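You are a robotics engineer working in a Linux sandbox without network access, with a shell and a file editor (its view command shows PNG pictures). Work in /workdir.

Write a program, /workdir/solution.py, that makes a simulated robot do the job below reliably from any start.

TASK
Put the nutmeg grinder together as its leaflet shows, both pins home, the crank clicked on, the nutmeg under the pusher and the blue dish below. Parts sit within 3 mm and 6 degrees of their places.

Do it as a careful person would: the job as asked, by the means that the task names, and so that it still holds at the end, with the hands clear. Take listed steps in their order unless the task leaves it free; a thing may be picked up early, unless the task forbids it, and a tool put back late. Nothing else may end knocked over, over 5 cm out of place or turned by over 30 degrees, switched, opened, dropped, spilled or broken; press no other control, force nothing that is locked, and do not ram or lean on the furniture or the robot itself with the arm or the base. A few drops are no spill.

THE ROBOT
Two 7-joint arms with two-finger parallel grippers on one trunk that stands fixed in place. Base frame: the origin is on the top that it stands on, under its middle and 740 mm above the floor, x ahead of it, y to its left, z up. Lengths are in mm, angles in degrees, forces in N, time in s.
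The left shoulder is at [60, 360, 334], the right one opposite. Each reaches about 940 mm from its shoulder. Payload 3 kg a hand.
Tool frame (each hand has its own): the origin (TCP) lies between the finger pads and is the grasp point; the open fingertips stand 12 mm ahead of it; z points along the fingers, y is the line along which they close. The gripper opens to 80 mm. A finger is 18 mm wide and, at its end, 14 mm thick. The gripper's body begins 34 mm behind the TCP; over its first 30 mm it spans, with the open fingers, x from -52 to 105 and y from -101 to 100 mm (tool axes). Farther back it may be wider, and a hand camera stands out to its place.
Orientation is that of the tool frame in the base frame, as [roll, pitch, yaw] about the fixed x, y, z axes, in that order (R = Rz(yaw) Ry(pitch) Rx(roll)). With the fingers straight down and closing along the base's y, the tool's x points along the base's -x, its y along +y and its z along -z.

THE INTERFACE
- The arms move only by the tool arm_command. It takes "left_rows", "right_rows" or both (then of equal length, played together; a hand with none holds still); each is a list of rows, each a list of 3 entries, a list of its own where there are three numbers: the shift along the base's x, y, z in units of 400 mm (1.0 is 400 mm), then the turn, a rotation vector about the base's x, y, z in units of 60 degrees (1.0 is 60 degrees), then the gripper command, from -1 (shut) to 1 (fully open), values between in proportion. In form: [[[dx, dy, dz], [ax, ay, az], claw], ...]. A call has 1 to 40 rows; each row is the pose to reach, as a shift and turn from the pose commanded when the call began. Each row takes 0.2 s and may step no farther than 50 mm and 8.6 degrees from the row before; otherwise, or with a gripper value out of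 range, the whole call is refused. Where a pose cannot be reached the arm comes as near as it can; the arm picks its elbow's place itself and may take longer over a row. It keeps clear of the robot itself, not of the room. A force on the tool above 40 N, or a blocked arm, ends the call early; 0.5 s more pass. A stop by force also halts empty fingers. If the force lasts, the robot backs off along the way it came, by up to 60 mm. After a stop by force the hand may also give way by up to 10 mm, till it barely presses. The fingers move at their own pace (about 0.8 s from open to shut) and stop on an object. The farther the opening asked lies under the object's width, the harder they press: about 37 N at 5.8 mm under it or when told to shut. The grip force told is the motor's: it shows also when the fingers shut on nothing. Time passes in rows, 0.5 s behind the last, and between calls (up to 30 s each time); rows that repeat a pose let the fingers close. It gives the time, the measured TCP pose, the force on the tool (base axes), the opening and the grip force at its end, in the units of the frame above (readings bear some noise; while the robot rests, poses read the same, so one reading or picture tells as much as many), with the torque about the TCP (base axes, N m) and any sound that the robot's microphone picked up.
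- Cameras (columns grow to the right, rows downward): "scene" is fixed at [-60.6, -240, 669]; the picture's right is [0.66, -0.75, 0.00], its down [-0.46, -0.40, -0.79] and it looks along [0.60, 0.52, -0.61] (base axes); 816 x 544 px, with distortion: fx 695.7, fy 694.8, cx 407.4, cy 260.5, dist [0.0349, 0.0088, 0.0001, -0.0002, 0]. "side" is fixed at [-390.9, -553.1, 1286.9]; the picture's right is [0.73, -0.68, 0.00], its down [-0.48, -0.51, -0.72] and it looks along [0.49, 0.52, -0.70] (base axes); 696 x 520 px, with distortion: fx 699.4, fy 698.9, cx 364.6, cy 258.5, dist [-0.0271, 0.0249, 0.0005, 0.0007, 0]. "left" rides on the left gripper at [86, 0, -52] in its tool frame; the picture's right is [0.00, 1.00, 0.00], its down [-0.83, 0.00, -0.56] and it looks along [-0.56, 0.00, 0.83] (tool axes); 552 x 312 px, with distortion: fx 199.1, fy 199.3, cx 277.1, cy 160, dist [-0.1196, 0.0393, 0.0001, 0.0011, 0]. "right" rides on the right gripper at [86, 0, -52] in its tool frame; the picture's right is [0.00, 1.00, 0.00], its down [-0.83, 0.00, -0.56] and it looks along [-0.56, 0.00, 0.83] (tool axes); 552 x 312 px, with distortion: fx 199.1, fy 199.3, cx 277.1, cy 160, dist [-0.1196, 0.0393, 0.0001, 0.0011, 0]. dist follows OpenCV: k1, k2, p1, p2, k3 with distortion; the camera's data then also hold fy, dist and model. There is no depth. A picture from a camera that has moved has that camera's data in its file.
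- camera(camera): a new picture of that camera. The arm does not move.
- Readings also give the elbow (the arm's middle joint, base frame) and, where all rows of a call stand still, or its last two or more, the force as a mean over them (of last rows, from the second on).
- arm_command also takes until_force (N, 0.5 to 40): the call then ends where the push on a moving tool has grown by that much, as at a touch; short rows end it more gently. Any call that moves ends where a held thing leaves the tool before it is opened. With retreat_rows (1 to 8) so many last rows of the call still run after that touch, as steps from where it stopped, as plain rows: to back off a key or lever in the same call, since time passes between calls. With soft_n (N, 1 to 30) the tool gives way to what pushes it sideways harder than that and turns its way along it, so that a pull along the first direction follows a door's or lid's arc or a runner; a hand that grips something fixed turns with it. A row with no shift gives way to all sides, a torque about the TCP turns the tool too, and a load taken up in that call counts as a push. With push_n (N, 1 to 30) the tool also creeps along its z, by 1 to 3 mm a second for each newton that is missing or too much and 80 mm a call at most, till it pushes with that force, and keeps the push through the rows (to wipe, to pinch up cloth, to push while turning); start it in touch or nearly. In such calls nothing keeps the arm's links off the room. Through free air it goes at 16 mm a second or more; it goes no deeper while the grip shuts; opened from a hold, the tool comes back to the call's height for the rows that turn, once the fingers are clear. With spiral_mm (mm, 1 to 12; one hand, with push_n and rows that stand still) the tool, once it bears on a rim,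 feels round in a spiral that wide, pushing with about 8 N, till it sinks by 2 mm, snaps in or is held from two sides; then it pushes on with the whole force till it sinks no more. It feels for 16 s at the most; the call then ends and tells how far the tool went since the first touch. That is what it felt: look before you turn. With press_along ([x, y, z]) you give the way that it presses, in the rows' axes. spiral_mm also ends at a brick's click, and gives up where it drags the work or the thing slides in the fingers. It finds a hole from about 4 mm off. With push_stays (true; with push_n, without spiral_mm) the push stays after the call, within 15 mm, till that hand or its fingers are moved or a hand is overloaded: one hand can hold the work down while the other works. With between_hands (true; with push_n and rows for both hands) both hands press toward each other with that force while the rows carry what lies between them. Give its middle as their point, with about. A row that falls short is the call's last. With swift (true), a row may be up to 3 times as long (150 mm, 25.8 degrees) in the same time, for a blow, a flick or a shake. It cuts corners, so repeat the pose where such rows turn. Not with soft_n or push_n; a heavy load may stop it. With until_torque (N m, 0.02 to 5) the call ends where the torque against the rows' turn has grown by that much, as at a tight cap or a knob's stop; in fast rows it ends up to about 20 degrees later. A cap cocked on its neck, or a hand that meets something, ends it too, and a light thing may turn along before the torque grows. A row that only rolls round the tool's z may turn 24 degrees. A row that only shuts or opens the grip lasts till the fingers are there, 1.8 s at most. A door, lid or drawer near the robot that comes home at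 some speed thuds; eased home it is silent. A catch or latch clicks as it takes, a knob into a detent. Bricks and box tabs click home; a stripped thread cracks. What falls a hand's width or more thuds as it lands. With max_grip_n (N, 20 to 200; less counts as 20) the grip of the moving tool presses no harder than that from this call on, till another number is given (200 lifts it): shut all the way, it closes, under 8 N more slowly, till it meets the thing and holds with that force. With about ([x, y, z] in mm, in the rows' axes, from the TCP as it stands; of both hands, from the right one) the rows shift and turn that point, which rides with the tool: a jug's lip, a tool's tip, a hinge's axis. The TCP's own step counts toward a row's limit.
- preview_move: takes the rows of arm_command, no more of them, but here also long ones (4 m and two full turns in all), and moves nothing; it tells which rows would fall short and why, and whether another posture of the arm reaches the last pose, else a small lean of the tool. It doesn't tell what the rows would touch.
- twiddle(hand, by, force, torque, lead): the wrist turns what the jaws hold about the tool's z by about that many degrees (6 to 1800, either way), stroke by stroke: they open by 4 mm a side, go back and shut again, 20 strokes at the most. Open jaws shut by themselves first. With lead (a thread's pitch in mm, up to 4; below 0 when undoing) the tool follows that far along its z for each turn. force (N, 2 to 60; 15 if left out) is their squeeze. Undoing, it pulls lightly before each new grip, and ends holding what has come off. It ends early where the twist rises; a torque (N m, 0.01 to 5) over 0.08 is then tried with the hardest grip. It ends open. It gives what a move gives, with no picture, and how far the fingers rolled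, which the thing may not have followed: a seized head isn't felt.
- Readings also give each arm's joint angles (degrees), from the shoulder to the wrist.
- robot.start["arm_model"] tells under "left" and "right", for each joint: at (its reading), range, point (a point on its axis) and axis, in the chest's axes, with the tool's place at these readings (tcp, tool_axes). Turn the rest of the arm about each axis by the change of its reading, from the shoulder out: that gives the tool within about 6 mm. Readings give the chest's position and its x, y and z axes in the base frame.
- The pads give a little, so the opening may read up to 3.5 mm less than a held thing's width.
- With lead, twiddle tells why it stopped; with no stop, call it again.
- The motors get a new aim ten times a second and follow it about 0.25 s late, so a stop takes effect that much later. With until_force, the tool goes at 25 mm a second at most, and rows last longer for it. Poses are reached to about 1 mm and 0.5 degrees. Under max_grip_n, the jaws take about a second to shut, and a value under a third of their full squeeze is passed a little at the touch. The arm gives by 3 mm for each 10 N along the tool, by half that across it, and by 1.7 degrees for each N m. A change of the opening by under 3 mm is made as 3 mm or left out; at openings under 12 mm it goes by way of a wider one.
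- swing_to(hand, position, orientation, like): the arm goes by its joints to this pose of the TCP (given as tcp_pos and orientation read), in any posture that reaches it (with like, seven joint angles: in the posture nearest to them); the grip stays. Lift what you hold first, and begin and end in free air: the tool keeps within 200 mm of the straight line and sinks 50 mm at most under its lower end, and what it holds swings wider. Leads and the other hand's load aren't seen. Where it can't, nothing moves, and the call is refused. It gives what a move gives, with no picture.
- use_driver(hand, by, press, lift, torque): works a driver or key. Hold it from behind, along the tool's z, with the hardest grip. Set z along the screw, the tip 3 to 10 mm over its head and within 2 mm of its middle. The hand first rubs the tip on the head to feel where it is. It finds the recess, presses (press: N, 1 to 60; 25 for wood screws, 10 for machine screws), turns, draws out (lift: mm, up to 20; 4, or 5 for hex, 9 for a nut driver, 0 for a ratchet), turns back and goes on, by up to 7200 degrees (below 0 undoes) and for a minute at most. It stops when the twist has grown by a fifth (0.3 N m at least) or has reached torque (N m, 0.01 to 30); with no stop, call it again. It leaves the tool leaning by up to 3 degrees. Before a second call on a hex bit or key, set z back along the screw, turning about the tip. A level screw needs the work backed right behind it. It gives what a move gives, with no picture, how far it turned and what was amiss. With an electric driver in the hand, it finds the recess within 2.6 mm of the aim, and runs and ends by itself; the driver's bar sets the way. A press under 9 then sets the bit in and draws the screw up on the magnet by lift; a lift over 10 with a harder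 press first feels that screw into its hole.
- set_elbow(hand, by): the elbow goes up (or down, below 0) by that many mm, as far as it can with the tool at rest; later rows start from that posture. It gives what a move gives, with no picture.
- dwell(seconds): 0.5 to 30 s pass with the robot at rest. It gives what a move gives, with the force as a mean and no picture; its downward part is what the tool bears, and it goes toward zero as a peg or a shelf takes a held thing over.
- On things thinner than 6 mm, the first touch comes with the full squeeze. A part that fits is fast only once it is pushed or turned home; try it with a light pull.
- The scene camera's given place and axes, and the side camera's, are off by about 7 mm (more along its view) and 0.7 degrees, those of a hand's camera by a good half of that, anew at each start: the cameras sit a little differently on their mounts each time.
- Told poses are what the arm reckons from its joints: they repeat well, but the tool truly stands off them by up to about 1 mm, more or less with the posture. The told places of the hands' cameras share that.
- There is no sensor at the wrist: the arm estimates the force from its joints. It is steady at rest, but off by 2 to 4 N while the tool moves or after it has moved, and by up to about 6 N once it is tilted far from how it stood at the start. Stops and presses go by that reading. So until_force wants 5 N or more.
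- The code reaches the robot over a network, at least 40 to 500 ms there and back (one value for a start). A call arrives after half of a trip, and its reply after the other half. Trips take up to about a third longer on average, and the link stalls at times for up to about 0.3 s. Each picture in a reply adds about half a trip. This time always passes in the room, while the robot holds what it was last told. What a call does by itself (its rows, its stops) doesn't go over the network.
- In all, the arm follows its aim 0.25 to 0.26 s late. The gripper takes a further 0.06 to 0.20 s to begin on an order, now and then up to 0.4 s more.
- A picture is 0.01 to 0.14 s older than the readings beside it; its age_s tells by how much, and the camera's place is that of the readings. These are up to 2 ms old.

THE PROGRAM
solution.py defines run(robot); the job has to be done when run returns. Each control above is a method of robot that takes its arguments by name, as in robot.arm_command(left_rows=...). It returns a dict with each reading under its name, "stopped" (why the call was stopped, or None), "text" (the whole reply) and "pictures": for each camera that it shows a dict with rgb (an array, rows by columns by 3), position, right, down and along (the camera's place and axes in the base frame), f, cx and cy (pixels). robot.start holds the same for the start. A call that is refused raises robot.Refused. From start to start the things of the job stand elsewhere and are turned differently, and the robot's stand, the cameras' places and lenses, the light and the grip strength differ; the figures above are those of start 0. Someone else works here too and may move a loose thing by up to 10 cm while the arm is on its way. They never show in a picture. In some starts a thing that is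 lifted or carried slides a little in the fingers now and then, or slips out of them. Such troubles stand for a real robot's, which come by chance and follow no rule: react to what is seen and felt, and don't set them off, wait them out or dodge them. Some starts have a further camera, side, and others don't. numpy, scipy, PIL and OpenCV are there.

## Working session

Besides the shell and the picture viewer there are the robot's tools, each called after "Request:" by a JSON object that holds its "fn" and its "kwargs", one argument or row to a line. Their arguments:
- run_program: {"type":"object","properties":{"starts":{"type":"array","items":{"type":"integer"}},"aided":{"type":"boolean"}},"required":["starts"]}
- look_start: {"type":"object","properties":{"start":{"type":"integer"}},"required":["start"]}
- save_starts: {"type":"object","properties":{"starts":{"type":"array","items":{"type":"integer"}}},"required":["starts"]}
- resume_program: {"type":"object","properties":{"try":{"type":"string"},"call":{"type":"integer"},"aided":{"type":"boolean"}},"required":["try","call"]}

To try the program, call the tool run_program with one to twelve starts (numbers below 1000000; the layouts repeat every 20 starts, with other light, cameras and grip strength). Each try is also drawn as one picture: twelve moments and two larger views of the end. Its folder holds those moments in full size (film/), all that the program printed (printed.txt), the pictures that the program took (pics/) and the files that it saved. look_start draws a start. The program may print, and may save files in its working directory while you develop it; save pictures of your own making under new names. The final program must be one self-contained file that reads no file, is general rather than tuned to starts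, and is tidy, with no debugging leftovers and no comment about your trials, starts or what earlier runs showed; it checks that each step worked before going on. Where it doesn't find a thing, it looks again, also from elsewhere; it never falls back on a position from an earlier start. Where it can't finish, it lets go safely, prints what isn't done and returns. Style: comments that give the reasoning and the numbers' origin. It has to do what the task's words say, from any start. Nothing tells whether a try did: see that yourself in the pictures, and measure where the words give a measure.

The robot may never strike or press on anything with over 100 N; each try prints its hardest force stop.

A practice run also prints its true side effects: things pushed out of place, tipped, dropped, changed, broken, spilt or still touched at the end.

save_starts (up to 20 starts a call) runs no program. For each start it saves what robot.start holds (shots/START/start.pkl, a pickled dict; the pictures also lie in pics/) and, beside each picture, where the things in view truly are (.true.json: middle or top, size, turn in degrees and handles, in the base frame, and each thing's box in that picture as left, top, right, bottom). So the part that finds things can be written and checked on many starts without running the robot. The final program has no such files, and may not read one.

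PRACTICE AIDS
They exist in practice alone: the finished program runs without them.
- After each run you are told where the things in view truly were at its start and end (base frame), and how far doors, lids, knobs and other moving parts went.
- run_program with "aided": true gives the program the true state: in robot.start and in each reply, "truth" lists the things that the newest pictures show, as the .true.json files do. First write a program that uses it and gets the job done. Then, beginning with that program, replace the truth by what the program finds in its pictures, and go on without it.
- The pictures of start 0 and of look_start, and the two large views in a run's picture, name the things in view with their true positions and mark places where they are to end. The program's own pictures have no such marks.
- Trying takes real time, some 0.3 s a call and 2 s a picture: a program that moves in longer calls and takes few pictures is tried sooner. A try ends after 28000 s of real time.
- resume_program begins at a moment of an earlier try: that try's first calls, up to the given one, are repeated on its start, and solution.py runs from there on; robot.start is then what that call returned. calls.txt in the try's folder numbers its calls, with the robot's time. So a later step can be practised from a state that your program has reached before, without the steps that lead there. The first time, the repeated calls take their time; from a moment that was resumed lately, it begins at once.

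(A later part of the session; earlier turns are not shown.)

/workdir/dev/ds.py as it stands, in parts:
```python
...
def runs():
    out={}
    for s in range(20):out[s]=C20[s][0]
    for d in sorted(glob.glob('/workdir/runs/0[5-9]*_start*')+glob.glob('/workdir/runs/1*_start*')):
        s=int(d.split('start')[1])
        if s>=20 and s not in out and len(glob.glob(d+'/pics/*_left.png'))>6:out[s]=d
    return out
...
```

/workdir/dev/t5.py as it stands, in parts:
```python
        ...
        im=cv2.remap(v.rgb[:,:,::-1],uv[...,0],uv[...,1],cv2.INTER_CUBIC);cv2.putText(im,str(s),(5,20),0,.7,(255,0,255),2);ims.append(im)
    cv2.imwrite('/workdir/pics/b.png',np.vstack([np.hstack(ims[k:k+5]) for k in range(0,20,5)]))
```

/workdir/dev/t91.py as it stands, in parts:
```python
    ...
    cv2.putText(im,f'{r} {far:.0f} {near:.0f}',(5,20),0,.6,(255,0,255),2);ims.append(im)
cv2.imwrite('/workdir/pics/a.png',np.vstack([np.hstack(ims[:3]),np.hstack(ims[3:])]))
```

```bash
cd /workdir; grep -n "#" solution.py | grep -v "# ----" | cut -c1-175 | sed -n 1,175p
```

```text
18:# Poses: 4x4 matrices, in mm and degrees
107:DOWN = RY(180)      # the tool with its fingers down, closing along y, the camera on the -x side
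111:# The parts. Sizes were measured in close-up pictures; they are those of the edges as a camera sees
112:# them, which bevels draw in by some tenths of a mm.
121:        self.edges = np.zeros((0, 13))      # point, direction, the two faces' normals, whether it is sharp
122:        self.solids = []                    # pose, half sizes, whether it is round about its z
186:SOCKET_X, RECESS_X = -34.0, 32.0        # along the base, from its middle
187:AXLE_Z = 52.8                           # the drum's axis over the housing's foot
206:    # The pin's origin lies in its head's inner face.
210:    # The drum's origin lies in its rim's outer face.
215:    # The crank's origin lies in its hub's closed end; its arm runs along x.
228:    # The rest is a board with a hole to hang it by, two forks for the pins and two rails for the drum.
231:    # The leaflet's origin lies under the middle of its foot edge. It leans back by 30 degrees, and the wall
232:    # stands behind its prop.
241:# Turns that leave a part as it was.
269:# Arm kinematics
272:# Link lengths as robot.start["arm_model"] gives them: shoulder to elbow, the elbow's offset, elbow to
273:# wrist, the wrist's offset, and from there to the TCP.
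275:JOINT_ROOM = 2.0        # degrees that every planned pose keeps from the joints' ends
286:        # The two arms are mirror images: their rolling joints count the opposite way.
312:        # The elbow is straight at 27 degrees (its two offsets), which ends the reach before its limit does.
314:        if not swivel:      # by rows alone, the arm would not roll its forearm over and bend its wrist backward
342:            # The upper arm may count as leaning forward or back; the way that needs less of joint 1 is taken.
354:# Clearance: the moving arm is a set of balls, what it may hit a set of blocks and cylinders
377:# The gripper's body narrows toward the fingers; the camera stands out on its +x side and a plug on its
378:# -x side. Each keeps 4 mm of air.
438:# Seeing: the parts' edges are drawn into pictures, and poses are moved till they lie on the edges there
472:    def __init__(self, mm=4.0, degrees=0.5):    # a hand camera's errors as the robot's description gives them
476:        self.sharpness = []     # of each of its pictures
490:        self.own = np.zeros(6)      # what this picture alone is off by, as the arm is in this posture
499:        # What rides with the hand must not be mistaken for things in the room, so a margin round it is left out.
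572:        # All weights grow in step with a camera's sharpness; that is taken out, so one set of limits serves any.
594:# Errors of neighbouring edge points go together, so each counts as if it were 1.5 pixels unsure.
596:# From posture to posture the told tool pose is off by some tenths of a mm.
655:# Finding: pictures are laid onto level slices over the table, where a part's edges agree at their height
658:CELL, LEVEL = 2.5, 5.0      # mm across and up; a picture from 350 mm has 1.8 mm a pixel
673:# Points inside a part, with the colour that is seen there from any side.
699:            edges, colours, count = 0, 0, 0.5       # half a blank view, so that one view alone counts less
737:        # From one turn to the next, the farthest point goes by two cells.
760:# How each part can rest on the table, the way it is laid out first, and the degrees after which it looks
761:# the same again. The odd angles are those at which a second edge comes down on the table.
774:# At first these lie in the rest's forks and rails.
776:# Share of an outline that lies on edges: a part that is there gets 0.44 to 0.8, clutter mostly under 0.35.
812:    # Five spots lie in a hole, and four on the face round it.
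878:    # The dish and the rest's forks and rails count as blocks, though there is room in them.
890:        # Among many poses some will fit clutter by chance, so then the colour has to be right, too.
904:    # With all six freedoms, a fit is easily caught on wrong edges, so the best ones are shaken.
939:# Moving an arm
943:SLIDE = 20.0    # mm that a part may slide before it leaves the fingers: the length of their pads
955:        self.opening = 80.0                 # what the fingers were last told
956:        self.load, self.grip = None, None   # the part in the hand, and its pose in the tool frame
957:        self.taken, self.held_width = None, 0.0     # that pose and the opening when it was gripped
958:        self.source = None                  # where it lay before
959:        self.marks, self.slid = None, False     # its edges in the last picture, and whether they have ever moved
960:        self.daring = 0.0                   # how much of the margins a plan may use up
961:        self.swivels = (0,)                 # how far aside a plan may turn the elbow to take a part
962:        self.swivel = 0                     # how far aside it is now
965:        self.barred = []                    # poses that looked reachable, but are not
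1017:            # The arm shares a turn of the hand out among its joints, so its elbow is seen to every 70 degrees.
1143:            # Near its ends, a way needs no more air than they have themselves.
1151:        # A way with less air is taken only if there is no other, or if it is much safer for the load.
1241:            # Leaning the upper arm back and opening the elbow lifts the hand and hardly tilts it.
1250:        # From a corner close to its foot, the arm may first have to swing round that as it is.
1273:# Planning: which hand takes a part how, and where the base has to stand for that
1276:# The leaflet's steps 2 to 11: the part, what takes it, its pose on that, the way in, how deep it goes in,
1277:# and how far short of home the hand may let go of it (a drum that sticks out farther tips in the housing's
1278:# mouth). The pins come from the base's label side (-y).
1292:HANGING = TR(-51.8, 0, AXLE_Z) @ RY(90)     # the crank on the housing once it is let go
1293:PUSHED = ("pin1", "pin2", "drum")           # these go the last of their way before the fingertips
1294:BALL = TR(55.5, 0, -14)                     # the ball on the crank
1308:# The points are high enough for the fingertips (12 to 15 mm under the TCP) to clear what is below.
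1310:    # Closing along the base, the pads bear its weight's lever; across it, it would swing between them.
1314:    # The housing is taken by its collar or by its ends; where room is short, by one side of its ends.
1318:    # The crank is taken by its ball, with one finger's side against its arm (15.2 mm wide). Without that
1319:    # backing it would turn in the fingers, and sit askew, when it is pressed on.
1325:    # Held by its round knob, the pusher may turn in the fingers, so its square body is preferred.
1327:    # Only near -31 degrees does the hand's camera clear the table and its body the drum, so steps are finer there.
1343:# Just to be moved or stood up, a part can be taken wherever it has two faces in parallel.
1369:GOOD = 8.0                  # mm of air, or degrees of joint room, beyond which more is no use
1370:GAPE, SLACKEN = 20.0, 10.0  # how much wider than a part the fingers stand to take it, and to let it go
1371:BACK, LIFT = 40.0, 20.0     # mm of straight way before a grasp, and of straight lift after it
1373:# Where a part is to be let go, the way in, the length of that way, and what this choice costs.
1375:# `lying` is the part's pose as the grasp counts it.
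1382:    # The crank goes on with its arm to either side, level or aslant; let go, it swings down.
1401:    least = np.where(stages[0][:, 2, 2] < -0.2, GOOD, -99.0)       # no hand gets under a part on a table
1410:        # On a straight line, the arm cannot change over to another posture of its forearm and wrist.
1413:    # Fingers have to come close to things, so a millimetre there counts as four.
1430:    alone = distance(placed(T, finger_balls(width)), solids, 1, table=False) > 0     # nothing else between the fingers
1470:                # Symmetry brings the same tool pose up again and again, so each is rated once.
1486:# The fingers' opening to push on the drum's rim. They may catch in its bore and would then drag the drum out
1487:# again, so they open farther before they leave.
1575:LOOSE = ("column", "housing", "crank", "chute", "nutmeg", "pusher", "dish")     # these stand on the bare table
1577:UNDOABLE, ONE_MOVE = 50.0, 4.0      # what it costs if a step can't be done, and to move a part once more
1599:    inset = {"base": 60, "drum": 45, "crank": 40, "pin": 35, "nutmeg": 60}.get(kind(name), 25)    # a nutmeg may roll
1611:        # The dish goes in close under the housing wherever the base stands.
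1626:        # Symmetry brings the same tool pose up again and again, so each is rated once.
1655:# Let go in these poses, a dish that lay upside down and a crank that lay on its hub fall over to the better.
1741:        # The tower needs 150 mm round it. A little chance keeps the tries from crowding on one place.
1754:NUDGE = 70.0    # mm; so far from the tower, a hand gets at any part
1836:# The hand camera in the tool frame, as the robot's description gives it.
1858:# The job
1861:# The table lies in front of the left arm. From 350 mm up, these six camera places (x, y, the hand's
1862:# heading) show all of it twice or more; the differing headings bring out how the camera sits on its hand.
1867:# Only where nothing else helps may plans use up nearly half of the hand's 4 mm of air, and then also turn the
1868:# elbow aside. Close to its own foot, the arm gains reach so, above all with its forearm rolled over.
1870:# Headings (from the base's x) along which a part shows well, and how deep it sits.
1873:NEAR = 2.0      # mm before a hole's mouth at which a part is lined up
1874:# Where the mouth is tried if a part lands on its rim; the fits leave about half a mm a side.
1882:        self.places = {}            # the pose of each thing, as last seen
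1883:        self.built = ["base"]       # the parts that are on the grinder
1884:        self.lost = set()           # things that are no longer where they were last seen
1885:        self.faint = set()          # things that were missed in a picture though they had not moved
1886:        self.tries = 0              # how often the present step has failed
1887:        self.clicked = False        # whether the crank was heard to snap on
1893:        if "left_tcp_pos" in reply:     # a picture comes without readings
1898:    # Looking ---------------------------------------------------------------
1929:            # Things of a clear colour are found though the camera is unsure; they tell how it sits.
1938:            # The hand goes down for a closer look only when it knows where the leaflet stands.
1949:        # Close, slanting pictures tell a camera's shift from its turn; the right camera is measured here too.
1957:        # Pictures from before and after a thing was moved don't belong in one fit.
2023:            self.relocate(name, T)      # so that the hand keeps clear of it
2063:        if name == "drum":      # far out, it tips over the lip of the housing's mouth, as its 3 mm of play allow
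2068:        if name == "crank":     # friction stops its swing up to some 15 degrees from plumb
2073:        # Where the pictures leave it open, the part is taken to be where the hand has left it.
2077:        # Edges between faces of one strong colour hardly show from close by, but the colour does. The drum's
2078:        # holes offer edges for any outline, so in the chute only the nutmeg's colour counts.
2109:    # Handling --------------------------------------------------------------
2127:        # The fingers come down 3 mm beside the crank's arm, and only then move up to it.
2141:        # A part that sits askew on the grinder has to come out of its seat first.
2156:        # As in feel_to, a stop well above the table counts only when it comes twice.
2162:        # After a stop the hand may back off by 10 mm. The base is too heavy to be let go there, so it is lowered on
2163:        # till the table takes half of its 16 N; with the arm's give, a step of 2.5 mm hands over no more than that.
2187:            # After a slide its pose is known to some mm only, so it is better taken anew.
2219:        # Parts that stand in their seats are pressed on it. Where one only has to be far enough in, a
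2220:        # push must stay under the 9 N that tip the grinder.
2276:        # The tower gives way by up to 12 mm before it pushes back, so the push goes on past the seat, in
2277:        # steps with the force read at rest.
2316:        # Each arm gives by up to 4 mm for 10 N; that is taken back before anything lets go.
2327:    # Steps -----------------------------------------------------------------
2440:            # The part is drawn out for another try. If it holds fast, it is left there and looked at.
2454:        # Seen from its mouth, the housing fits either way round within 0.03; a closed end there loses by 0.09.
2525:            # A loose part is taken out and put in anew, unless it bears others.
2550:            # A part that has slipped lies somewhere under the fingers.
2586:        # The left hand may start over the leaflet, so it first draws back toward the table's front.
```

Request:
{"fn": "run_program", "kwargs": {
  "starts": [101,102,103,104,105,106,107,108,109,110,111,136]
}}

```text
start 101: the program ran to its end; ended at 950 s after 658 calls; force stops 0; side effects: none; picture: runs/079_start101/film.png
truly, at the start (base frame, mm): iron grinder base middle [433.0, 438.0, 20.0], turned -90.0 degrees; square column middle [195.0, 451.0, 40.0], turned -121.0 degrees; lock pin middle [418.0, 267.0, 19.0], turned 0.0 degrees; grinder housing middle [280.0, 418.0, 47.0], turned -80.0 degrees; lock pin middle [468.0, 267.0, 19.0], turned 0.0 degrees; grating drum middle [543.0, 282.0, 39.0], turned -160.0 degrees; feed chute middle [583.0, 496.0, 21.0], turned 6.0 degrees; round nutmeg middle [337.0, 228.0, 11.0], turned -141.0 degrees; wooden pusher middle [563.0, 383.0, 30.0], turned 100.0 degrees; blue catch dish middle [640.0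, 418.0, 12.0], turned -56.0 degrees; red grinder crank middle [272.0, 296.0, 14.0], turned -89.0 degrees; grinder leaflet middle [396.0, 647.0, 133.0], turned -2.0 degrees; drum rest middle [483.0, 282.0, 11.0], turned 0.0 degrees
truly, at the end (base frame, mm): iron grinder base middle [433.0, 439.0, 20.0], turned -1.0 degrees; square column middle [399.0, 439.0, 56.0], turned 180.0 degrees; lock pin middle [399.0, 430.0, 29.0], turned -1.0 degrees; grinder housing middle [397.0, 440.0, 119.0], turned 0.0 degrees; lock pin middle [399.0, 431.0, 83.0], turned 0.0 degrees; grating drum middle [398.0, 440.0, 124.0], turned 90.0 degrees; feed chute middle [399.0, 440.0, 175.0], turned 0.0 degrees; round nutmeg middle [400.0, 444.0, 157.0], turned -49.0 degrees; wooden pusher middle [399.0, 439.0, 197.0], turned 90.0 degrees; blue catch dish middle [467.0, 438.0, 23.0], turned -27.0 degrees; red grinder crank middle [346.0, 440.0, 96.0], turned -79.0 degrees

start 102: the program ran to its end; ended at 2803 s after 1304 calls; force stops 0; side effects: none; picture: runs/079_start102/film.png
truly, at the start (base frame, mm): iron grinder base middle [365.0, 346.0, 20.0], turned 139.0 degrees; square column middle [198.0, 375.0, 40.0], turned -179.0 degrees; lock pin middle [412.0, 158.0, 19.0], turned 2.0 degrees; grinder housing middle [173.0, 231.0, 47.0], turned -96.0 degrees; lock pin middle [462.0, 159.0, 19.0], turned 2.0 degrees; grating drum middle [537.0, 176.0, 39.0], turned -158.0 degrees; feed chute middle [638.0, 117.0, 21.0], turned -89.0 degrees; round nutmeg middle [170.0, 134.0, 11.0], turned 114.0 degrees; wooden pusher middle [689.0, 405.0, 30.0], turned -67.0 degrees; blue catch dish middle [618.0, 364.0, 12.0], turned -168.0 degrees; red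 grinder crank middle [263.0, 152.0, 14.0], turned -89.0 degrees; grinder leaflet middle [451.0, 561.0, 133.0], turned 0.0 degrees; drum rest middle [477.0, 174.0, 11.0], turned 2.0 degrees
truly, at the end (base frame, mm): iron grinder base middle [294.0, 289.0, 20.0], turned 119.0 degrees; square column middle [198.0, 375.0, 40.0], turned -179.0 degrees; lock pin middle [412.0, 158.0, 19.0], turned 2.0 degrees; grinder housing middle [173.0, 231.0, 47.0], turned -96.0 degrees; lock pin middle [462.0, 159.0, 19.0], turned 2.0 degrees; grating drum middle [600.0, 177.0, 33.0], turned 47.0 degrees; feed chute middle [684.0, 184.0, 21.0], turned -95.0 degrees; round nutmeg middle [170.0, 134.0, 11.0], turned 114.0 degrees; wooden pusher middle [689.0, 405.0, 30.0], turned -67.0 degrees; blue catch dish middle [618.0, 364.0, 12.0], turned -168.0 degrees; red grinder crank middle [263.0, 152.0, 14.0], turned -89.0 degrees
looking: not found: base, dish, crank, housing, pin1, pin2, drum, column, pusher
looking: not found: drum
looking: not found: drum
looking: not found: drum
looking: not found: drum
looking: not found: drum
looking: not found: drum
looking: not found: drum
looking: not found: drum
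looking: not found: drum
looking: not found: drum
looking: not found: drum
Not finished: looking failed 12 times. Still to be put in: column, pin1, housing, pin2, drum, crank, chute, nutmeg, pusher, dish.

start 103: the program ran to its end; ended at 944 s after 636 calls; force stops 0; side effects: none; picture: runs/079_start103/film.png
truly, at the start (base frame, mm): iron grinder base middle [380.0, 453.0, 20.0], turned 88.0 degrees; square column middle [250.0, 443.0, 40.0], turned 125.0 degrees; lock pin middle [398.0, 257.0, 19.0], turned 3.0 degrees; grinder housing middle [174.0, 522.0, 47.0], turned -99.0 degrees; lock pin middle [447.0, 259.0, 19.0], turned 3.0 degrees; grating drum middle [522.0, 277.0, 39.0], turned -157.0 degrees; feed chute middle [666.0, 389.0, 21.0], turned 123.0 degrees; round nutmeg middle [635.0, 249.0, 11.0], turned 8.0 degrees; wooden pusher middle [617.0, 483.0, 30.0], turned -121.0 degrees; blue catch dish middle [513.0, 400.0, 12.0], turned -55.0 degrees; red grinder crank middle [265.0, 322.0, 14.0], turned -111.0 degrees; grinder leaflet middle [473.0, 670.0, 133.0], turned 4.0 degrees; drum rest middle [462.0, 274.0, 11.0], turned 3.0 degrees
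truly, at the end (base frame, mm): iron grinder base middle [397.0, 493.0, 20.0], turned 4.0 degrees; square column middle [363.0, 491.0, 56.0], turned 4.0 degrees; lock pin middle [364.0, 482.0, 29.0], turned 4.0 degrees; grinder housing middle [361.0, 491.0, 119.0], turned 4.0 degrees; lock pin middle [364.0, 482.0, 83.0], turned 5.0 degrees; grating drum middle [362.0, 491.0, 124.0], turned 94.0 degrees; feed chute middle [364.0, 491.0, 175.0], turned -176.0 degrees; round nutmeg middle [365.0, 495.0, 157.0], turned 10.0 degrees; wooden pusher middle [364.0, 490.0, 197.0], turned -176.0 degrees; blue catch dish middle [430.0, 496.0, 23.0], turned -51.0 degrees; red grinder crank middle [310.0, 488.0, 96.0], turned -74.0 degrees

start 104: the program ran to its end; ended at 1041 s after 687 calls; force stops 0; side effects: none; picture: runs/079_start104/film.png
truly, at the start (base frame, mm): iron grinder base middle [396.0, 313.0, 20.0], turned -4.0 degrees; square column middle [265.0, 282.0, 40.0], turned 33.0 degrees; lock pin middle [427.0, 154.0, 19.0], turned 1.0 degrees; grinder housing middle [192.0, 266.0, 47.0], turned -170.0 degrees; lock pin middle [477.0, 155.0, 19.0], turned 1.0 degrees; grating drum middle [552.0, 170.0, 39.0], turned -159.0 degrees; feed chute middle [526.0, 295.0, 21.0], turned 55.0 degrees; round nutmeg middle [238.0, 149.0, 11.0], turned 119.0 degrees; wooden pusher middle [598.0, 317.0, 30.0], turned -32.0 degrees; blue catch dish middle [682.0, 348.0, 12.0], turned 124.0 degrees; red grinder crank middle [294.0, 184.0, 14.0], turned -87.0 degrees; grinder leaflet middle [445.0, 554.0, 133.0], turned 0.0 degrees; drum rest middle [492.0, 169.0, 11.0], turned 1.0 degrees
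truly, at the end (base frame, mm): iron grinder base middle [396.0, 313.0, 20.0], turned -4.0 degrees; square column middle [362.0, 315.0, 56.0], turned -4.0 degrees; lock pin middle [362.0, 306.0, 29.0], turned -4.0 degrees; grinder housing middle [361.0, 315.0, 119.0], turned -4.0 degrees; lock pin middle [362.0, 306.0, 83.0], turned -3.0 degrees; grating drum middle [360.0, 315.0, 124.0], turned 86.0 degrees; feed chute middle [363.0, 315.0, 175.0], turned -4.0 degrees; round nutmeg middle [366.0, 318.0, 157.0], turned 118.0 degrees; wooden pusher middle [362.0, 314.0, 197.0], turned -4.0 degrees; blue catch dish middle [430.0, 311.0, 23.0], turned 119.0 degrees; red grinder crank middle [309.0, 318.0, 96.0], turned 76.0 degrees
housing: not where it was: housing
drum: not where it was: dish

start 105: the program ran to its end; ended at 956 s after 650 calls; force stops 0; side effects: none; picture: runs/079_start105/film.png
truly, at the start (base frame, mm): iron grinder base middle [465.0, 355.0, 20.0], turned 2.0 degrees; square column middle [209.0, 343.0, 40.0], turned 177.0 degrees; lock pin middle [382.0, 156.0, 19.0], turned -2.0 degrees; grinder housing middle [313.0, 404.0, 47.0], turned -64.0 degrees; lock pin middle [432.0, 155.0, 19.0], turned -2.0 degrees; grating drum middle [507.0, 167.0, 39.0], turned -161.0 degrees; feed chute middle [325.0, 322.0, 21.0], turned 75.0 degrees; round nutmeg middle [532.0, 270.0, 11.0], turned 108.0 degrees; wooden pusher middle [588.0, 416.0, 30.0], turned -3.0 degrees; blue catch dish middle [625.0, 311.0, 12.0], turned -129.0 degrees; red grinder crank middle [246.0, 227.0, 14.0], turned -91.0 degrees; grinder leaflet middle [398.0, 576.0, 133.0], turned 2.0 degrees; drum rest middle [447.0, 169.0, 11.0],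 turned -2.0 degrees
truly, at the end (base frame, mm): iron grinder base middle [465.0, 355.0, 20.0], turned 2.0 degrees; square column middle [431.0, 354.0, 56.0], turned 2.0 degrees; lock pin middle [431.0, 344.0, 29.0], turned 2.0 degrees; grinder housing middle [429.0, 353.0, 119.0], turned 2.0 degrees; lock pin middle [432.0, 344.0, 83.0], turned 3.0 degrees; grating drum middle [429.0, 353.0, 124.0], turned 93.0 degrees; feed chute middle [432.0, 353.0, 175.0], turned -87.0 degrees; round nutmeg middle [433.0, 357.0, 157.0], turned 81.0 degrees; wooden pusher middle [431.0, 352.0, 197.0], turned 3.0 degrees; blue catch dish middle [498.0, 356.0, 23.0], turned -97.0 degrees; red grinder crank middle [378.0, 351.0, 96.0], turned -60.0 degrees

start 106: the program ran to its end; ended at 1460 s after 887 calls; force stops 0; side effects: none; picture: runs/079_start106/film.png
truly, at the start (base frame, mm): iron grinder base middle [380.0, 332.0, 20.0], turned 173.0 degrees; square column middle [199.0, 280.0, 40.0], turned -41.0 degrees; lock pin middle [432.0, 162.0, 19.0], turned -3.0 degrees; grinder housing middle [234.0, 376.0, 47.0], turned 165.0 degrees; lock pin middle [482.0, 159.0, 19.0], turned -3.0 degrees; grating drum middle [558.0, 170.0, 39.0], turned -162.0 degrees; feed chute middle [401.0, 428.0, 21.0], turned 2.0 degrees; round nutmeg middle [215.0, 134.0, 11.0], turned -159.0 degrees; wooden pusher middle [546.0, 439.0, 30.0], turned 162.0 degrees; blue catch dish middle [577.0, 363.0, 12.0], turned -173.0 degrees; red grinder crank middle [323.0, 151.0, 14.0], turned -101.0 degrees; grinder leaflet middle [468.0, 574.0, 133.0], turned -2.0 degrees; drum rest middle [498.0, 173.0, 11.0], turned -3.0 degrees
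truly, at the end (base frame, mm): iron grinder base middle [420.0, 330.0, 20.0], turned -2.0 degrees; square column middle [386.0, 331.0, 56.0], turned -2.0 degrees; lock pin middle [386.0, 322.0, 29.0], turned -1.0 degrees; grinder housing middle [384.0, 332.0, 119.0], turned -2.0 degrees; lock pin middle [386.0, 323.0, 83.0], turned -3.0 degrees; grating drum middle [384.0, 332.0, 124.0], turned -92.0 degrees; feed chute middle [386.0, 332.0, 175.0], turned -2.0 degrees; round nutmeg middle [388.0, 336.0, 157.0], turned -165.0 degrees; wooden pusher middle [387.0, 331.0, 197.0], turned 88.0 degrees; blue catch dish middle [453.0, 329.0, 23.0], turned -145.0 degrees; red grinder crank middle [332.0, 335.0, 97.0], turned -76.0 degrees
pin1: the pin1 has slid in the fingers
housing: not where it was: housing
crank: the crank slipped out of the fingers
crank: the crank is not where it was set down

start 107: the program ran to its end; ended at 1027 s after 607 calls; force stops 0; side effects: none; picture: runs/079_start107/film.png
truly, at the start (base frame, mm): iron grinder base middle [425.0, 376.0, 20.0], turned -10.0 degrees; square column middle [271.0, 382.0, 40.0], turned 24.0 degrees; lock pin middle [385.0, 147.0, 19.0], turned -1.0 degrees; grinder housing middle [219.0, 306.0, 47.0], turned -47.0 degrees; lock pin middle [435.0, 146.0, 19.0], turned -1.0 degrees; grating drum middle [510.0, 159.0, 39.0], turned -161.0 degrees; feed chute middle [405.0, 264.0, 21.0], turned 175.0 degrees; round nutmeg middle [330.0, 278.0, 11.0], turned -146.0 degrees; wooden pusher middle [545.0, 280.0, 30.0], turned -38.0 degrees; blue catch dish middle [656.0, 344.0, 12.0], turned 180.0 degrees; red grinder crank middle [243.0, 161.0, 14.0], turned -86.0 degrees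; grinder leaflet middle [433.0, 570.0, 133.0], turned 0.0 degrees; drum rest middle [450.0, 160.0, 11.0], turned -1.0 degrees
truly, at the end (base frame, mm): iron grinder base middle [425.0, 376.0, 20.0], turned -10.0 degrees; square column middle [391.0, 382.0, 56.0], turned -10.0 degrees; lock pin middle [390.0, 373.0, 29.0], turned -10.0 degrees; grinder housing middle [390.0, 382.0, 119.0], turned -10.0 degrees; lock pin middle [390.0, 373.0, 83.0], turned -10.0 degrees; grating drum middle [389.0, 382.0, 124.0], turned 80.0 degrees; feed chute middle [392.0, 382.0, 175.0], turned 170.0 degrees; round nutmeg middle [393.0, 385.0, 157.0], turned -96.0 degrees; wooden pusher middle [392.0, 381.0, 197.0], turned -100.0 degrees; blue catch dish middle [458.0, 370.0, 23.0], turned -160.0 degrees; red grinder crank middle [339.0, 390.0, 97.0], turned 56.0 degrees

start 108: the program ran to its end; ended at 1151 s after 675 calls; force stops 0; side effects: none; picture: runs/079_start108/film.png
truly, at the start (base frame, mm): iron grinder base middle [445.0, 473.0, 20.0], turned -7.0 degrees; square column middle [187.0, 469.0, 40.0], turned -9.0 degrees; lock pin middle [431.0, 242.0, 19.0], turned 1.0 degrees; grinder housing middle [282.0, 468.0, 47.0], turned 119.0 degrees; lock pin middle [481.0, 243.0, 19.0], turned 1.0 degrees; grating drum middle [556.0, 258.0, 39.0], turned -159.0 degrees; feed chute middle [578.0, 431.0, 21.0], turned -79.0 degrees; round nutmeg middle [339.0, 247.0, 11.0], turned 112.0 degrees; wooden pusher middle [600.0, 515.0, 30.0], turned -53.0 degrees; blue catch dish middle [705.0, 342.0, 12.0], turned -61.0 degrees; red grinder crank middle [231.0, 331.0, 14.0], turned -57.0 degrees; grinder leaflet middle [426.0, 673.0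, 133.0], turned -3.0 degrees; drum rest middle [496.0, 257.0, 11.0], turned 1.0 degrees
truly, at the end (base frame, mm): iron grinder base middle [445.0, 473.0, 20.0], turned -7.0 degrees; square column middle [411.0, 478.0, 56.0], turned -8.0 degrees; lock pin middle [410.0, 468.0, 29.0], turned -7.0 degrees; grinder housing middle [409.0, 478.0, 119.0], turned -9.0 degrees; lock pin middle [409.0, 469.0, 83.0], turned -9.0 degrees; grating drum middle [409.0, 478.0, 124.0], turned 81.0 degrees; feed chute middle [411.0, 478.0, 175.0], turned -100.0 degrees; round nutmeg middle [411.0, 482.0, 157.0], turned -76.0 degrees; wooden pusher middle [410.0, 478.0, 198.0], turned -100.0 degrees; blue catch dish middle [478.0, 468.0, 24.0], turned -39.0 degrees; red grinder crank middle [358.0, 487.0, 96.0], turned -93.0 degrees

start 109: the program ran to its end; ended at 916 s after 624 calls; force stops 0; side effects: none; picture: runs/079_start109/film.png
truly, at the start (base frame, mm): iron grinder base middle [433.0, 300.0, 20.0], turned -170.0 degrees; square column middle [279.0, 239.0, 40.0], turned 159.0 degrees; lock pin middle [389.0, 113.0, 19.0], turned -3.0 degrees; grinder housing middle [191.0, 270.0, 47.0], turned -152.0 degrees; lock pin middle [439.0, 110.0, 19.0], turned -3.0 degrees; grating drum middle [514.0, 119.0, 39.0], turned -163.0 degrees; feed chute middle [642.0, 295.0, 21.0], turned 62.0 degrees; round nutmeg middle [666.0, 127.0, 11.0], turned 178.0 degrees; wooden pusher middle [566.0, 296.0, 30.0], turned -175.0 degrees; blue catch dish middle [672.0, 387.0, 12.0], turned -100.0 degrees; red grinder crank middle [241.0, 89.0, 14.0], turned -86.0 degrees; grinder leaflet middle [399.0, 512.0, 133.0], turned 5.0 degrees; drum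 rest middle [455.0, 123.0, 11.0], turned -3.0 degrees
truly, at the end (base frame, mm): iron grinder base middle [432.0, 300.0, 20.0], turned 5.0 degrees; square column middle [398.0, 296.0, 56.0], turned -175.0 degrees; lock pin middle [399.0, 287.0, 83.0], turned 4.0 degrees; grinder housing middle [396.0, 296.0, 119.0], turned 5.0 degrees; lock pin middle [399.0, 287.0, 29.0], turned 5.0 degrees; grating drum middle [396.0, 296.0, 124.0], turned 94.0 degrees; feed chute middle [398.0, 296.0, 175.0], turned 94.0 degrees; round nutmeg middle [397.0, 292.0, 157.0], turned -177.0 degrees; wooden pusher middle [399.0, 297.0, 197.0], turned -176.0 degrees; blue catch dish middle [464.0, 302.0, 23.0], turned -65.0 degrees; red grinder crank middle [344.0, 292.0, 97.0], turned 28.0 degrees

start 110: the program ran to its end; ended at 929 s after 626 calls; force stops 0; side effects: none; picture: runs/079_start110/film.png
truly, at the start (base frame, mm): iron grinder base middle [446.0, 387.0, 20.0], turned -10.0 degrees; square column middle [312.0, 348.0, 40.0], turned -148.0 degrees; lock pin middle [412.0, 190.0, 19.0], turned 5.0 degrees; grinder housing middle [166.0, 239.0, 47.0], turned 161.0 degrees; lock pin middle [462.0, 195.0, 19.0], turned 5.0 degrees; grating drum middle [535.0, 216.0, 39.0], turned -155.0 degrees; feed chute middle [661.0, 178.0, 21.0], turned 41.0 degrees; round nutmeg middle [613.0, 416.0, 11.0], turned 113.0 degrees; wooden pusher middle [600.0, 321.0, 30.0], turned 149.0 degrees; blue catch dish middle [699.0, 388.0, 12.0], turned -42.0 degrees; red grinder crank middle [294.0, 205.0, 14.0], turned -73.0 degrees; grinder leaflet middle [438.0, 566.0, 133.0], turned 0.0 degrees; drum rest middle [476.0, 210.0, 11.0], turned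 5.0 degrees
truly, at the end (base frame, mm): iron grinder base middle [446.0, 387.0, 20.0], turned -10.0 degrees; square column middle [412.0, 393.0, 56.0], turned 170.0 degrees; lock pin middle [411.0, 384.0, 83.0], turned -10.0 degrees; grinder housing middle [411.0, 394.0, 119.0], turned -10.0 degrees; lock pin middle [410.0, 384.0, 29.0], turned -10.0 degrees; grating drum middle [411.0, 394.0, 124.0], turned 81.0 degrees; feed chute middle [413.0, 393.0, 175.0], turned 170.0 degrees; round nutmeg middle [413.0, 397.0, 157.0], turned 73.0 degrees; wooden pusher middle [413.0, 393.0, 197.0], turned 80.0 degrees; blue catch dish middle [478.0, 381.0, 23.0], turned -143.0 degrees; red grinder crank middle [360.0, 402.0, 96.0], turned -74.0 degrees

start 111: the program ran to its end; ended at 931 s after 642 calls; force stops 0; side effects: none; picture: runs/079_start111/film.png
truly, at the start (base frame, mm): iron grinder base middle [369.0, 245.0, 20.0], turned -25.0 degrees; square column middle [190.0, 165.0, 40.0], turned 31.0 degrees; lock pin middle [418.0, 67.0, 19.0], turned 0.0 degrees; grinder housing middle [216.0, 292.0, 47.0], turned 39.0 degrees; lock pin middle [468.0, 67.0, 19.0], turned 0.0 degrees; grating drum middle [543.0, 82.0, 39.0], turned -160.0 degrees; feed chute middle [583.0, 311.0, 21.0], turned 24.0 degrees; round nutmeg middle [668.0, 122.0, 11.0], turned -106.0 degrees; wooden pusher middle [583.0, 235.0, 30.0], turned 119.0 degrees; blue catch dish middle [656.0, 56.0, 12.0], turned -177.0 degrees; red grinder crank middle [260.0, 83.0, 14.0], turned -82.0 degrees; grinder leaflet middle [460.0, 464.0, 133.0], turned 2.0 degrees; drum rest middle [483.0, 82.0, 11.0], turned 0.0 degrees
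truly, at the end (base frame, mm): iron grinder base middle [369.0, 245.0, 20.0], turned -25.0 degrees; square column middle [338.0, 259.0, 56.0], turned 155.0 degrees; lock pin middle [335.0, 250.0, 83.0], turned -25.0 degrees; grinder housing middle [336.0, 259.0, 119.0], turned -24.0 degrees; lock pin middle [334.0, 251.0, 29.0], turned -25.0 degrees; grating drum middle [336.0, 259.0, 124.0], turned 66.0 degrees; feed chute middle [339.0, 258.0, 175.0], turned -114.0 degrees; round nutmeg middle [339.0, 262.0, 157.0], turned -132.0 degrees; wooden pusher middle [339.0, 257.0, 197.0], turned 66.0 degrees; blue catch dish middle [399.0, 231.0, 23.0], turned -141.0 degrees; red grinder crank middle [289.0, 280.0, 97.0], turned 43.0 degrees
crank: the crank has slid in the fingers

start 136: the program ran to its end; ended at 1091 s after 658 calls; force stops 0; side effects: none; picture: runs/079_start136/film.png
truly, at the start (base frame, mm): iron grinder base middle [393.0, 338.0, 20.0], turned 158.0 degrees; square column middle [198.0, 105.0, 40.0], turned 153.0 degrees; lock pin middle [362.0, 136.0, 19.0], turned 1.0 degrees; grinder housing middle [232.0, 323.0, 47.0], turned -10.0 degrees; lock pin middle [412.0, 136.0, 19.0], turned 1.0 degrees; grating drum middle [487.0, 152.0, 39.0], turned -159.0 degrees; feed chute middle [626.0, 443.0, 21.0], turned -45.0 degrees; round nutmeg middle [208.0, 186.0, 11.0], turned -93.0 degrees; wooden pusher middle [653.0, 284.0, 30.0], turned -4.0 degrees; blue catch dish middle [551.0, 316.0, 12.0], turned -14.0 degrees; red grinder crank middle [259.0, 175.0, 14.0], turned -90.0 degrees; grinder leaflet middle [400.0, 584.0, 133.0], turned 0.0 degrees; drum rest middle [427.0, 151.0, 11.0], turned 1.0 degrees
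truly, at the end (base frame, mm): iron grinder base middle [393.0, 340.0, 20.0], turned 0.0 degrees; square column middle [359.0, 340.0, 56.0], turned -180.0 degrees; lock pin middle [359.0, 330.0, 29.0], turned -1.0 degrees; grinder housing middle [358.0, 339.0, 119.0], turned 1.0 degrees; lock pin middle [360.0, 330.0, 83.0], turned 2.0 degrees; grating drum middle [357.0, 339.0, 124.0], turned 92.0 degrees; feed chute middle [360.0, 340.0, 175.0], turned 1.0 degrees; round nutmeg middle [363.0, 343.0, 157.0], turned -91.0 degrees; wooden pusher middle [359.0, 339.0, 197.0], turned -89.0 degrees; blue catch dish middle [427.0, 340.0, 23.0], turned 16.0 degrees; red grinder crank middle [306.0, 337.0, 97.0], turned 72.0 degrees
```

View /workdir/runs/079_start102/film.png

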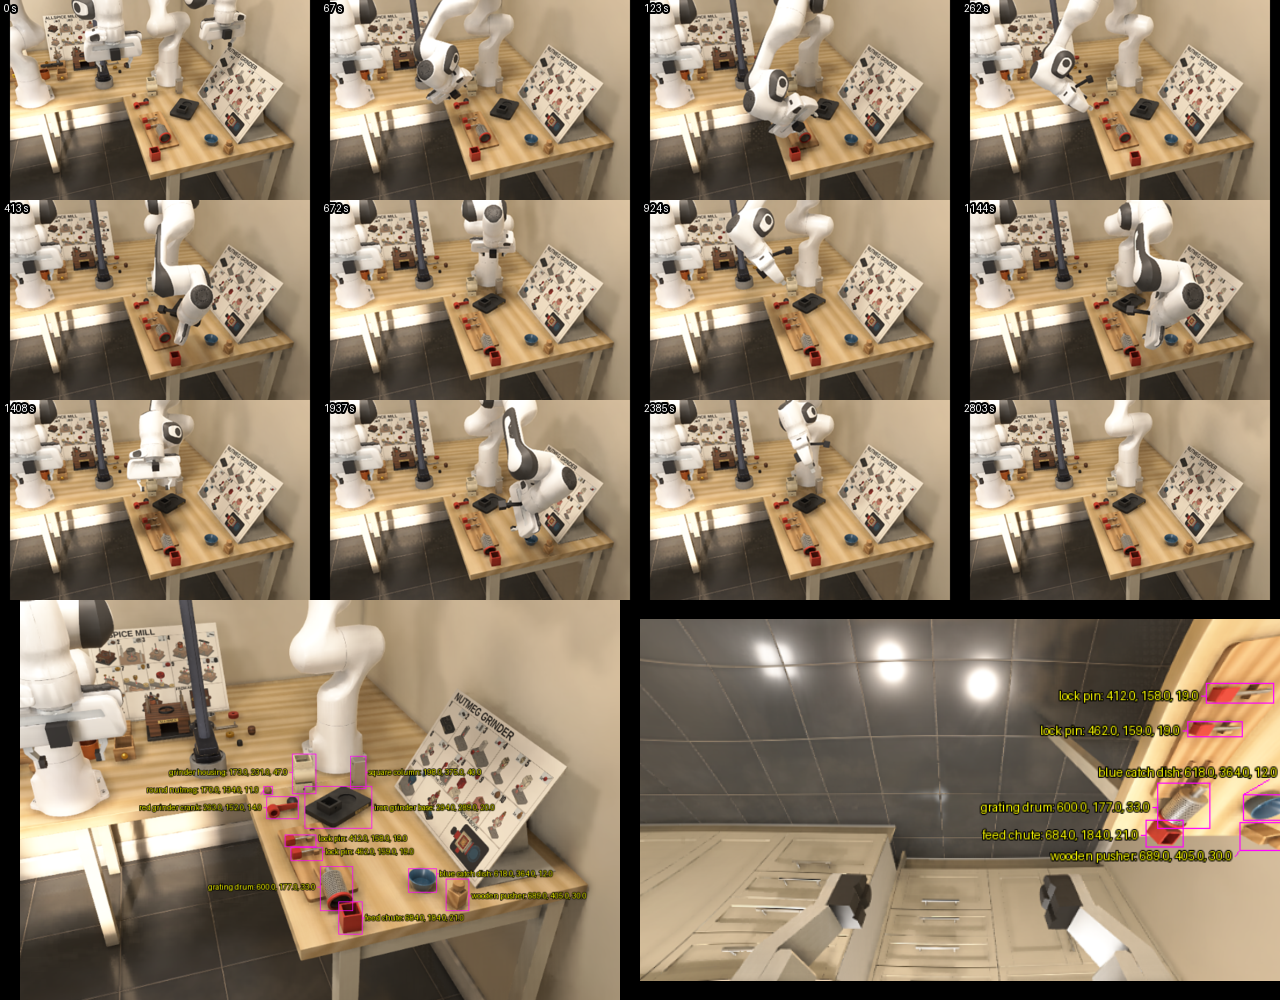

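```bash
cd /workdir; ls runs/079_start102 runs/079_start102/film; ls runs/079_start102/pics | head -30; ls runs/079_start102/pics | wc -l; head -70 runs/079_start102/calls.txt | tr '\n' ';'
```

```text
runs/079_start102:
calls.txt
film
film.png
pics
printed.txt
solution.py

runs/079_start102/film:
00_0s.png
01_67s.png
02_123s.png
03_262s.png
04_413s.png
05_672s.png
06_924s.png
07_1144s.png
08_1408s.png
09_1937s.png
10_2385s.png
11_2803s.png
000_left.json
000_left.png
000_right.json
000_right.png
000_scene.json
000_scene.png
000_side.json
000_side.png
007_left.json
007_left.png
011_left.json
011_left.png
015_left.json
015_left.png
017_left.json
017_left.png
021_left.json
021_left.png
026_left.json
026_left.png
029_left.json
029_left.png
032_left.json
032_left.png
036_left.json
036_left.png
042_left.json
042_left.png
050_left.json
050_left.png
806
1 3.0 s arm_command;2 4.1 s swing_to;3 5.3 s arm_command;4 7.9 s arm_command;5 8.8 s set_elbow;6 8.9 s camera;7 12.8 s arm_command;8 13.6 s arm_command;9 13.7 s camera;10 16.7 s arm_command;11 18.0 s arm_command;12 18.1 s camera;13 19.9 s arm_command;14 20.0 s camera;15 23.3 s arm_command;16 24.6 s set_elbow;17 24.7 s camera;18 28.4 s arm_command;19 29.3 s set_elbow;20 31.9 s arm_command;21 32.0 s camera;22 55.0 s arm_command;23 55.1 s camera;24 57.4 s arm_command;25 58.5 s set_elbow;26 58.6 s camera;27 60.6 s arm_command;28 61.5 s set_elbow;29 61.5 s camera;30 67.4 s arm_command;31 68.3 s set_elbow;32 72.5 s arm_command;33 72.6 s camera;34 75.3 s arm_command;35 76.2 s set_elbow;36 80.0 s arm_command;37 81.1 s set_elbow;38 83.1 s arm_command;39 84.0 s set_elbow;40 84.1 s camera;41 87.6 s arm_command;42 88.4 s arm_command;43 88.5 s camera;44 92.4 s arm_command;45 95.6 s arm_command;46 99.0 s arm_command;47 100.6 s arm_command;48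 100.7 s camera;49 105.0 s arm_command;50 109.2 s arm_command;51 110.1 s set_elbow;52 111.9 s arm_command;53 112.8 s set_elbow;54 112.9 s camera;55 116.0 s arm_command;56 116.8 s arm_command;57 116.8 s camera;58 120.1 s arm_command;59 123.3 s arm_command;60 127.3 s arm_command;61 128.8 s arm_command;62 128.9 s camera;63 131.8 s arm_command;64 134.4 s arm_command;65 135.6 s set_elbow;66 137.2 s arm_command;67 137.3 s camera;68 141.0 s arm_command;69 141.8 s arm_command;70 141.9 s camera;
```

```bash
cd /workdir; python3 - <<'E'
import cv2,glob,numpy as np
d='runs/079_start102/'
fs=sorted(glob.glob(d+'film/*.png'))
im=cv2.imread(fs[0]);print(im.shape)
h,w=im.shape[:2]
ims=[cv2.resize(cv2.imread(f)[int(.3*h):int(.95*h),int(.25*w):int(.95*w)],(520,320)) for f in fs[:6]]
cv2.imwrite('pics/a.png',np.vstack([np.hstack(ims[:3]),np.hstack(ims[3:])]))
fs=sorted(glob.glob(d+'pics/*_left.png'),key=lambda f:int(f.split('/')[-1].split('_')[0]))
print([f.split('/')[-1][:4] for f in fs[:70]])
ims=[]
for f in fs[1:13]:
    im=cv2.imread(f);cv2.putText(im,f.split('/')[-1],(5,20),0,.6,(255,0,255),2);ims.append(im)
cv2.imwrite('pics/b.png',np.vstack([np.hstack(ims[k:k+3]) for k in range(0,12,3)]))
E
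cat runs/079_start102/pics/007_left.json; cat runs/079_start102/pics/000_left.json;  grep camera runs/079_start102/calls.txt | head -70 | awk '{printf "%s:%s ",$1,$2}'
```

```text
(400, 640, 3)
['000_', '007_', '011_', '015_', '017_', '021_', '026_', '029_', '032_', '036_', '042_', '050_', '054_', '060_', '068_', '072_', '078_', '084_', '088_', '093_', '096_', '098_', '102_', '104_', '108_', '112_', '117_', '121_', '127_', '134_', '137_', '143_', '149_', '152_', '156_', '160_', '162_', '166_', '171_', '174_', '181_', '183_', '185_', '188_', '190_', '195_', '199_', '203_', '208_', '215_', '218_', '225_', '229_', '232_', '234_', '236_', '238_', '243_', '246_', '250_', '256_', '260_', '263_', '268_', '271_', '274_', '277_', '279_', '281_', '285_']
{"position": [249.8, 170.5, 344.0], "right": [0.3421, 0.9396, -0.0003], "down": [0.9396, -0.3421, 0.0069], "along": [0.0063, -0.0027, -1.0], "f": 199.1, "cx": 277.1, "cy": 160.0, "fy": 199.3, "dist": [-0.1196, 0.0393, 0.0001, 0.0011, 0], "model": "radial", "age_s": 0.046}{"position": [293.3, 495.0, 370.5], "right": [-0.0012, 1.0, 0.0], "down": [0.826, 0.001, 0.5636], "along": [0.5636, 0.0007, -0.8261], "f": 199.1, "cx": 277.1, "cy": 160.0, "fy": 199.3, "dist": [-0.1196, 0.0393, 0.0001, 0.0011, 0], "model": "radial", "age_s": 0.029}6:8.9 9:13.7 12:18.1 14:20.0 17:24.7 21:32.0 23:55.1 26:58.6 29:61.5 33:72.6 40:84.1 43:88.5 48:100.7 54:112.9 57:116.8 62:128.9 67:137.3 70:141.9 74:148.9 77:153.3 79:155.5 82:165.3 84:167.9 87:174.0 90:183.3 95:192.8 98:197.2 103:209.4 109:221.6 112:225.9 117:237.9 122:246.2 125:250.8 129:258.0 132:262.4 134:264.6 138:273.5 142:281.5 145:285.9 151:296.1 153:298.6 155:300.6 158:305.4 160:307.0 164:316.2 168:326.5 171:330.9 176:343.1 182:355.4 185:359.3 191:368.1 195:373.3 198:377.1 200:380.4 202:383.0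 204:384.9 208:392.4 211:396.2 215:402.0 220:414.6 224:423.2 227:427.6 231:436.4 234:440.4 237:444.6 240:449.7 242:452.1 244:454.3 247:460.9 250:465.5 
```

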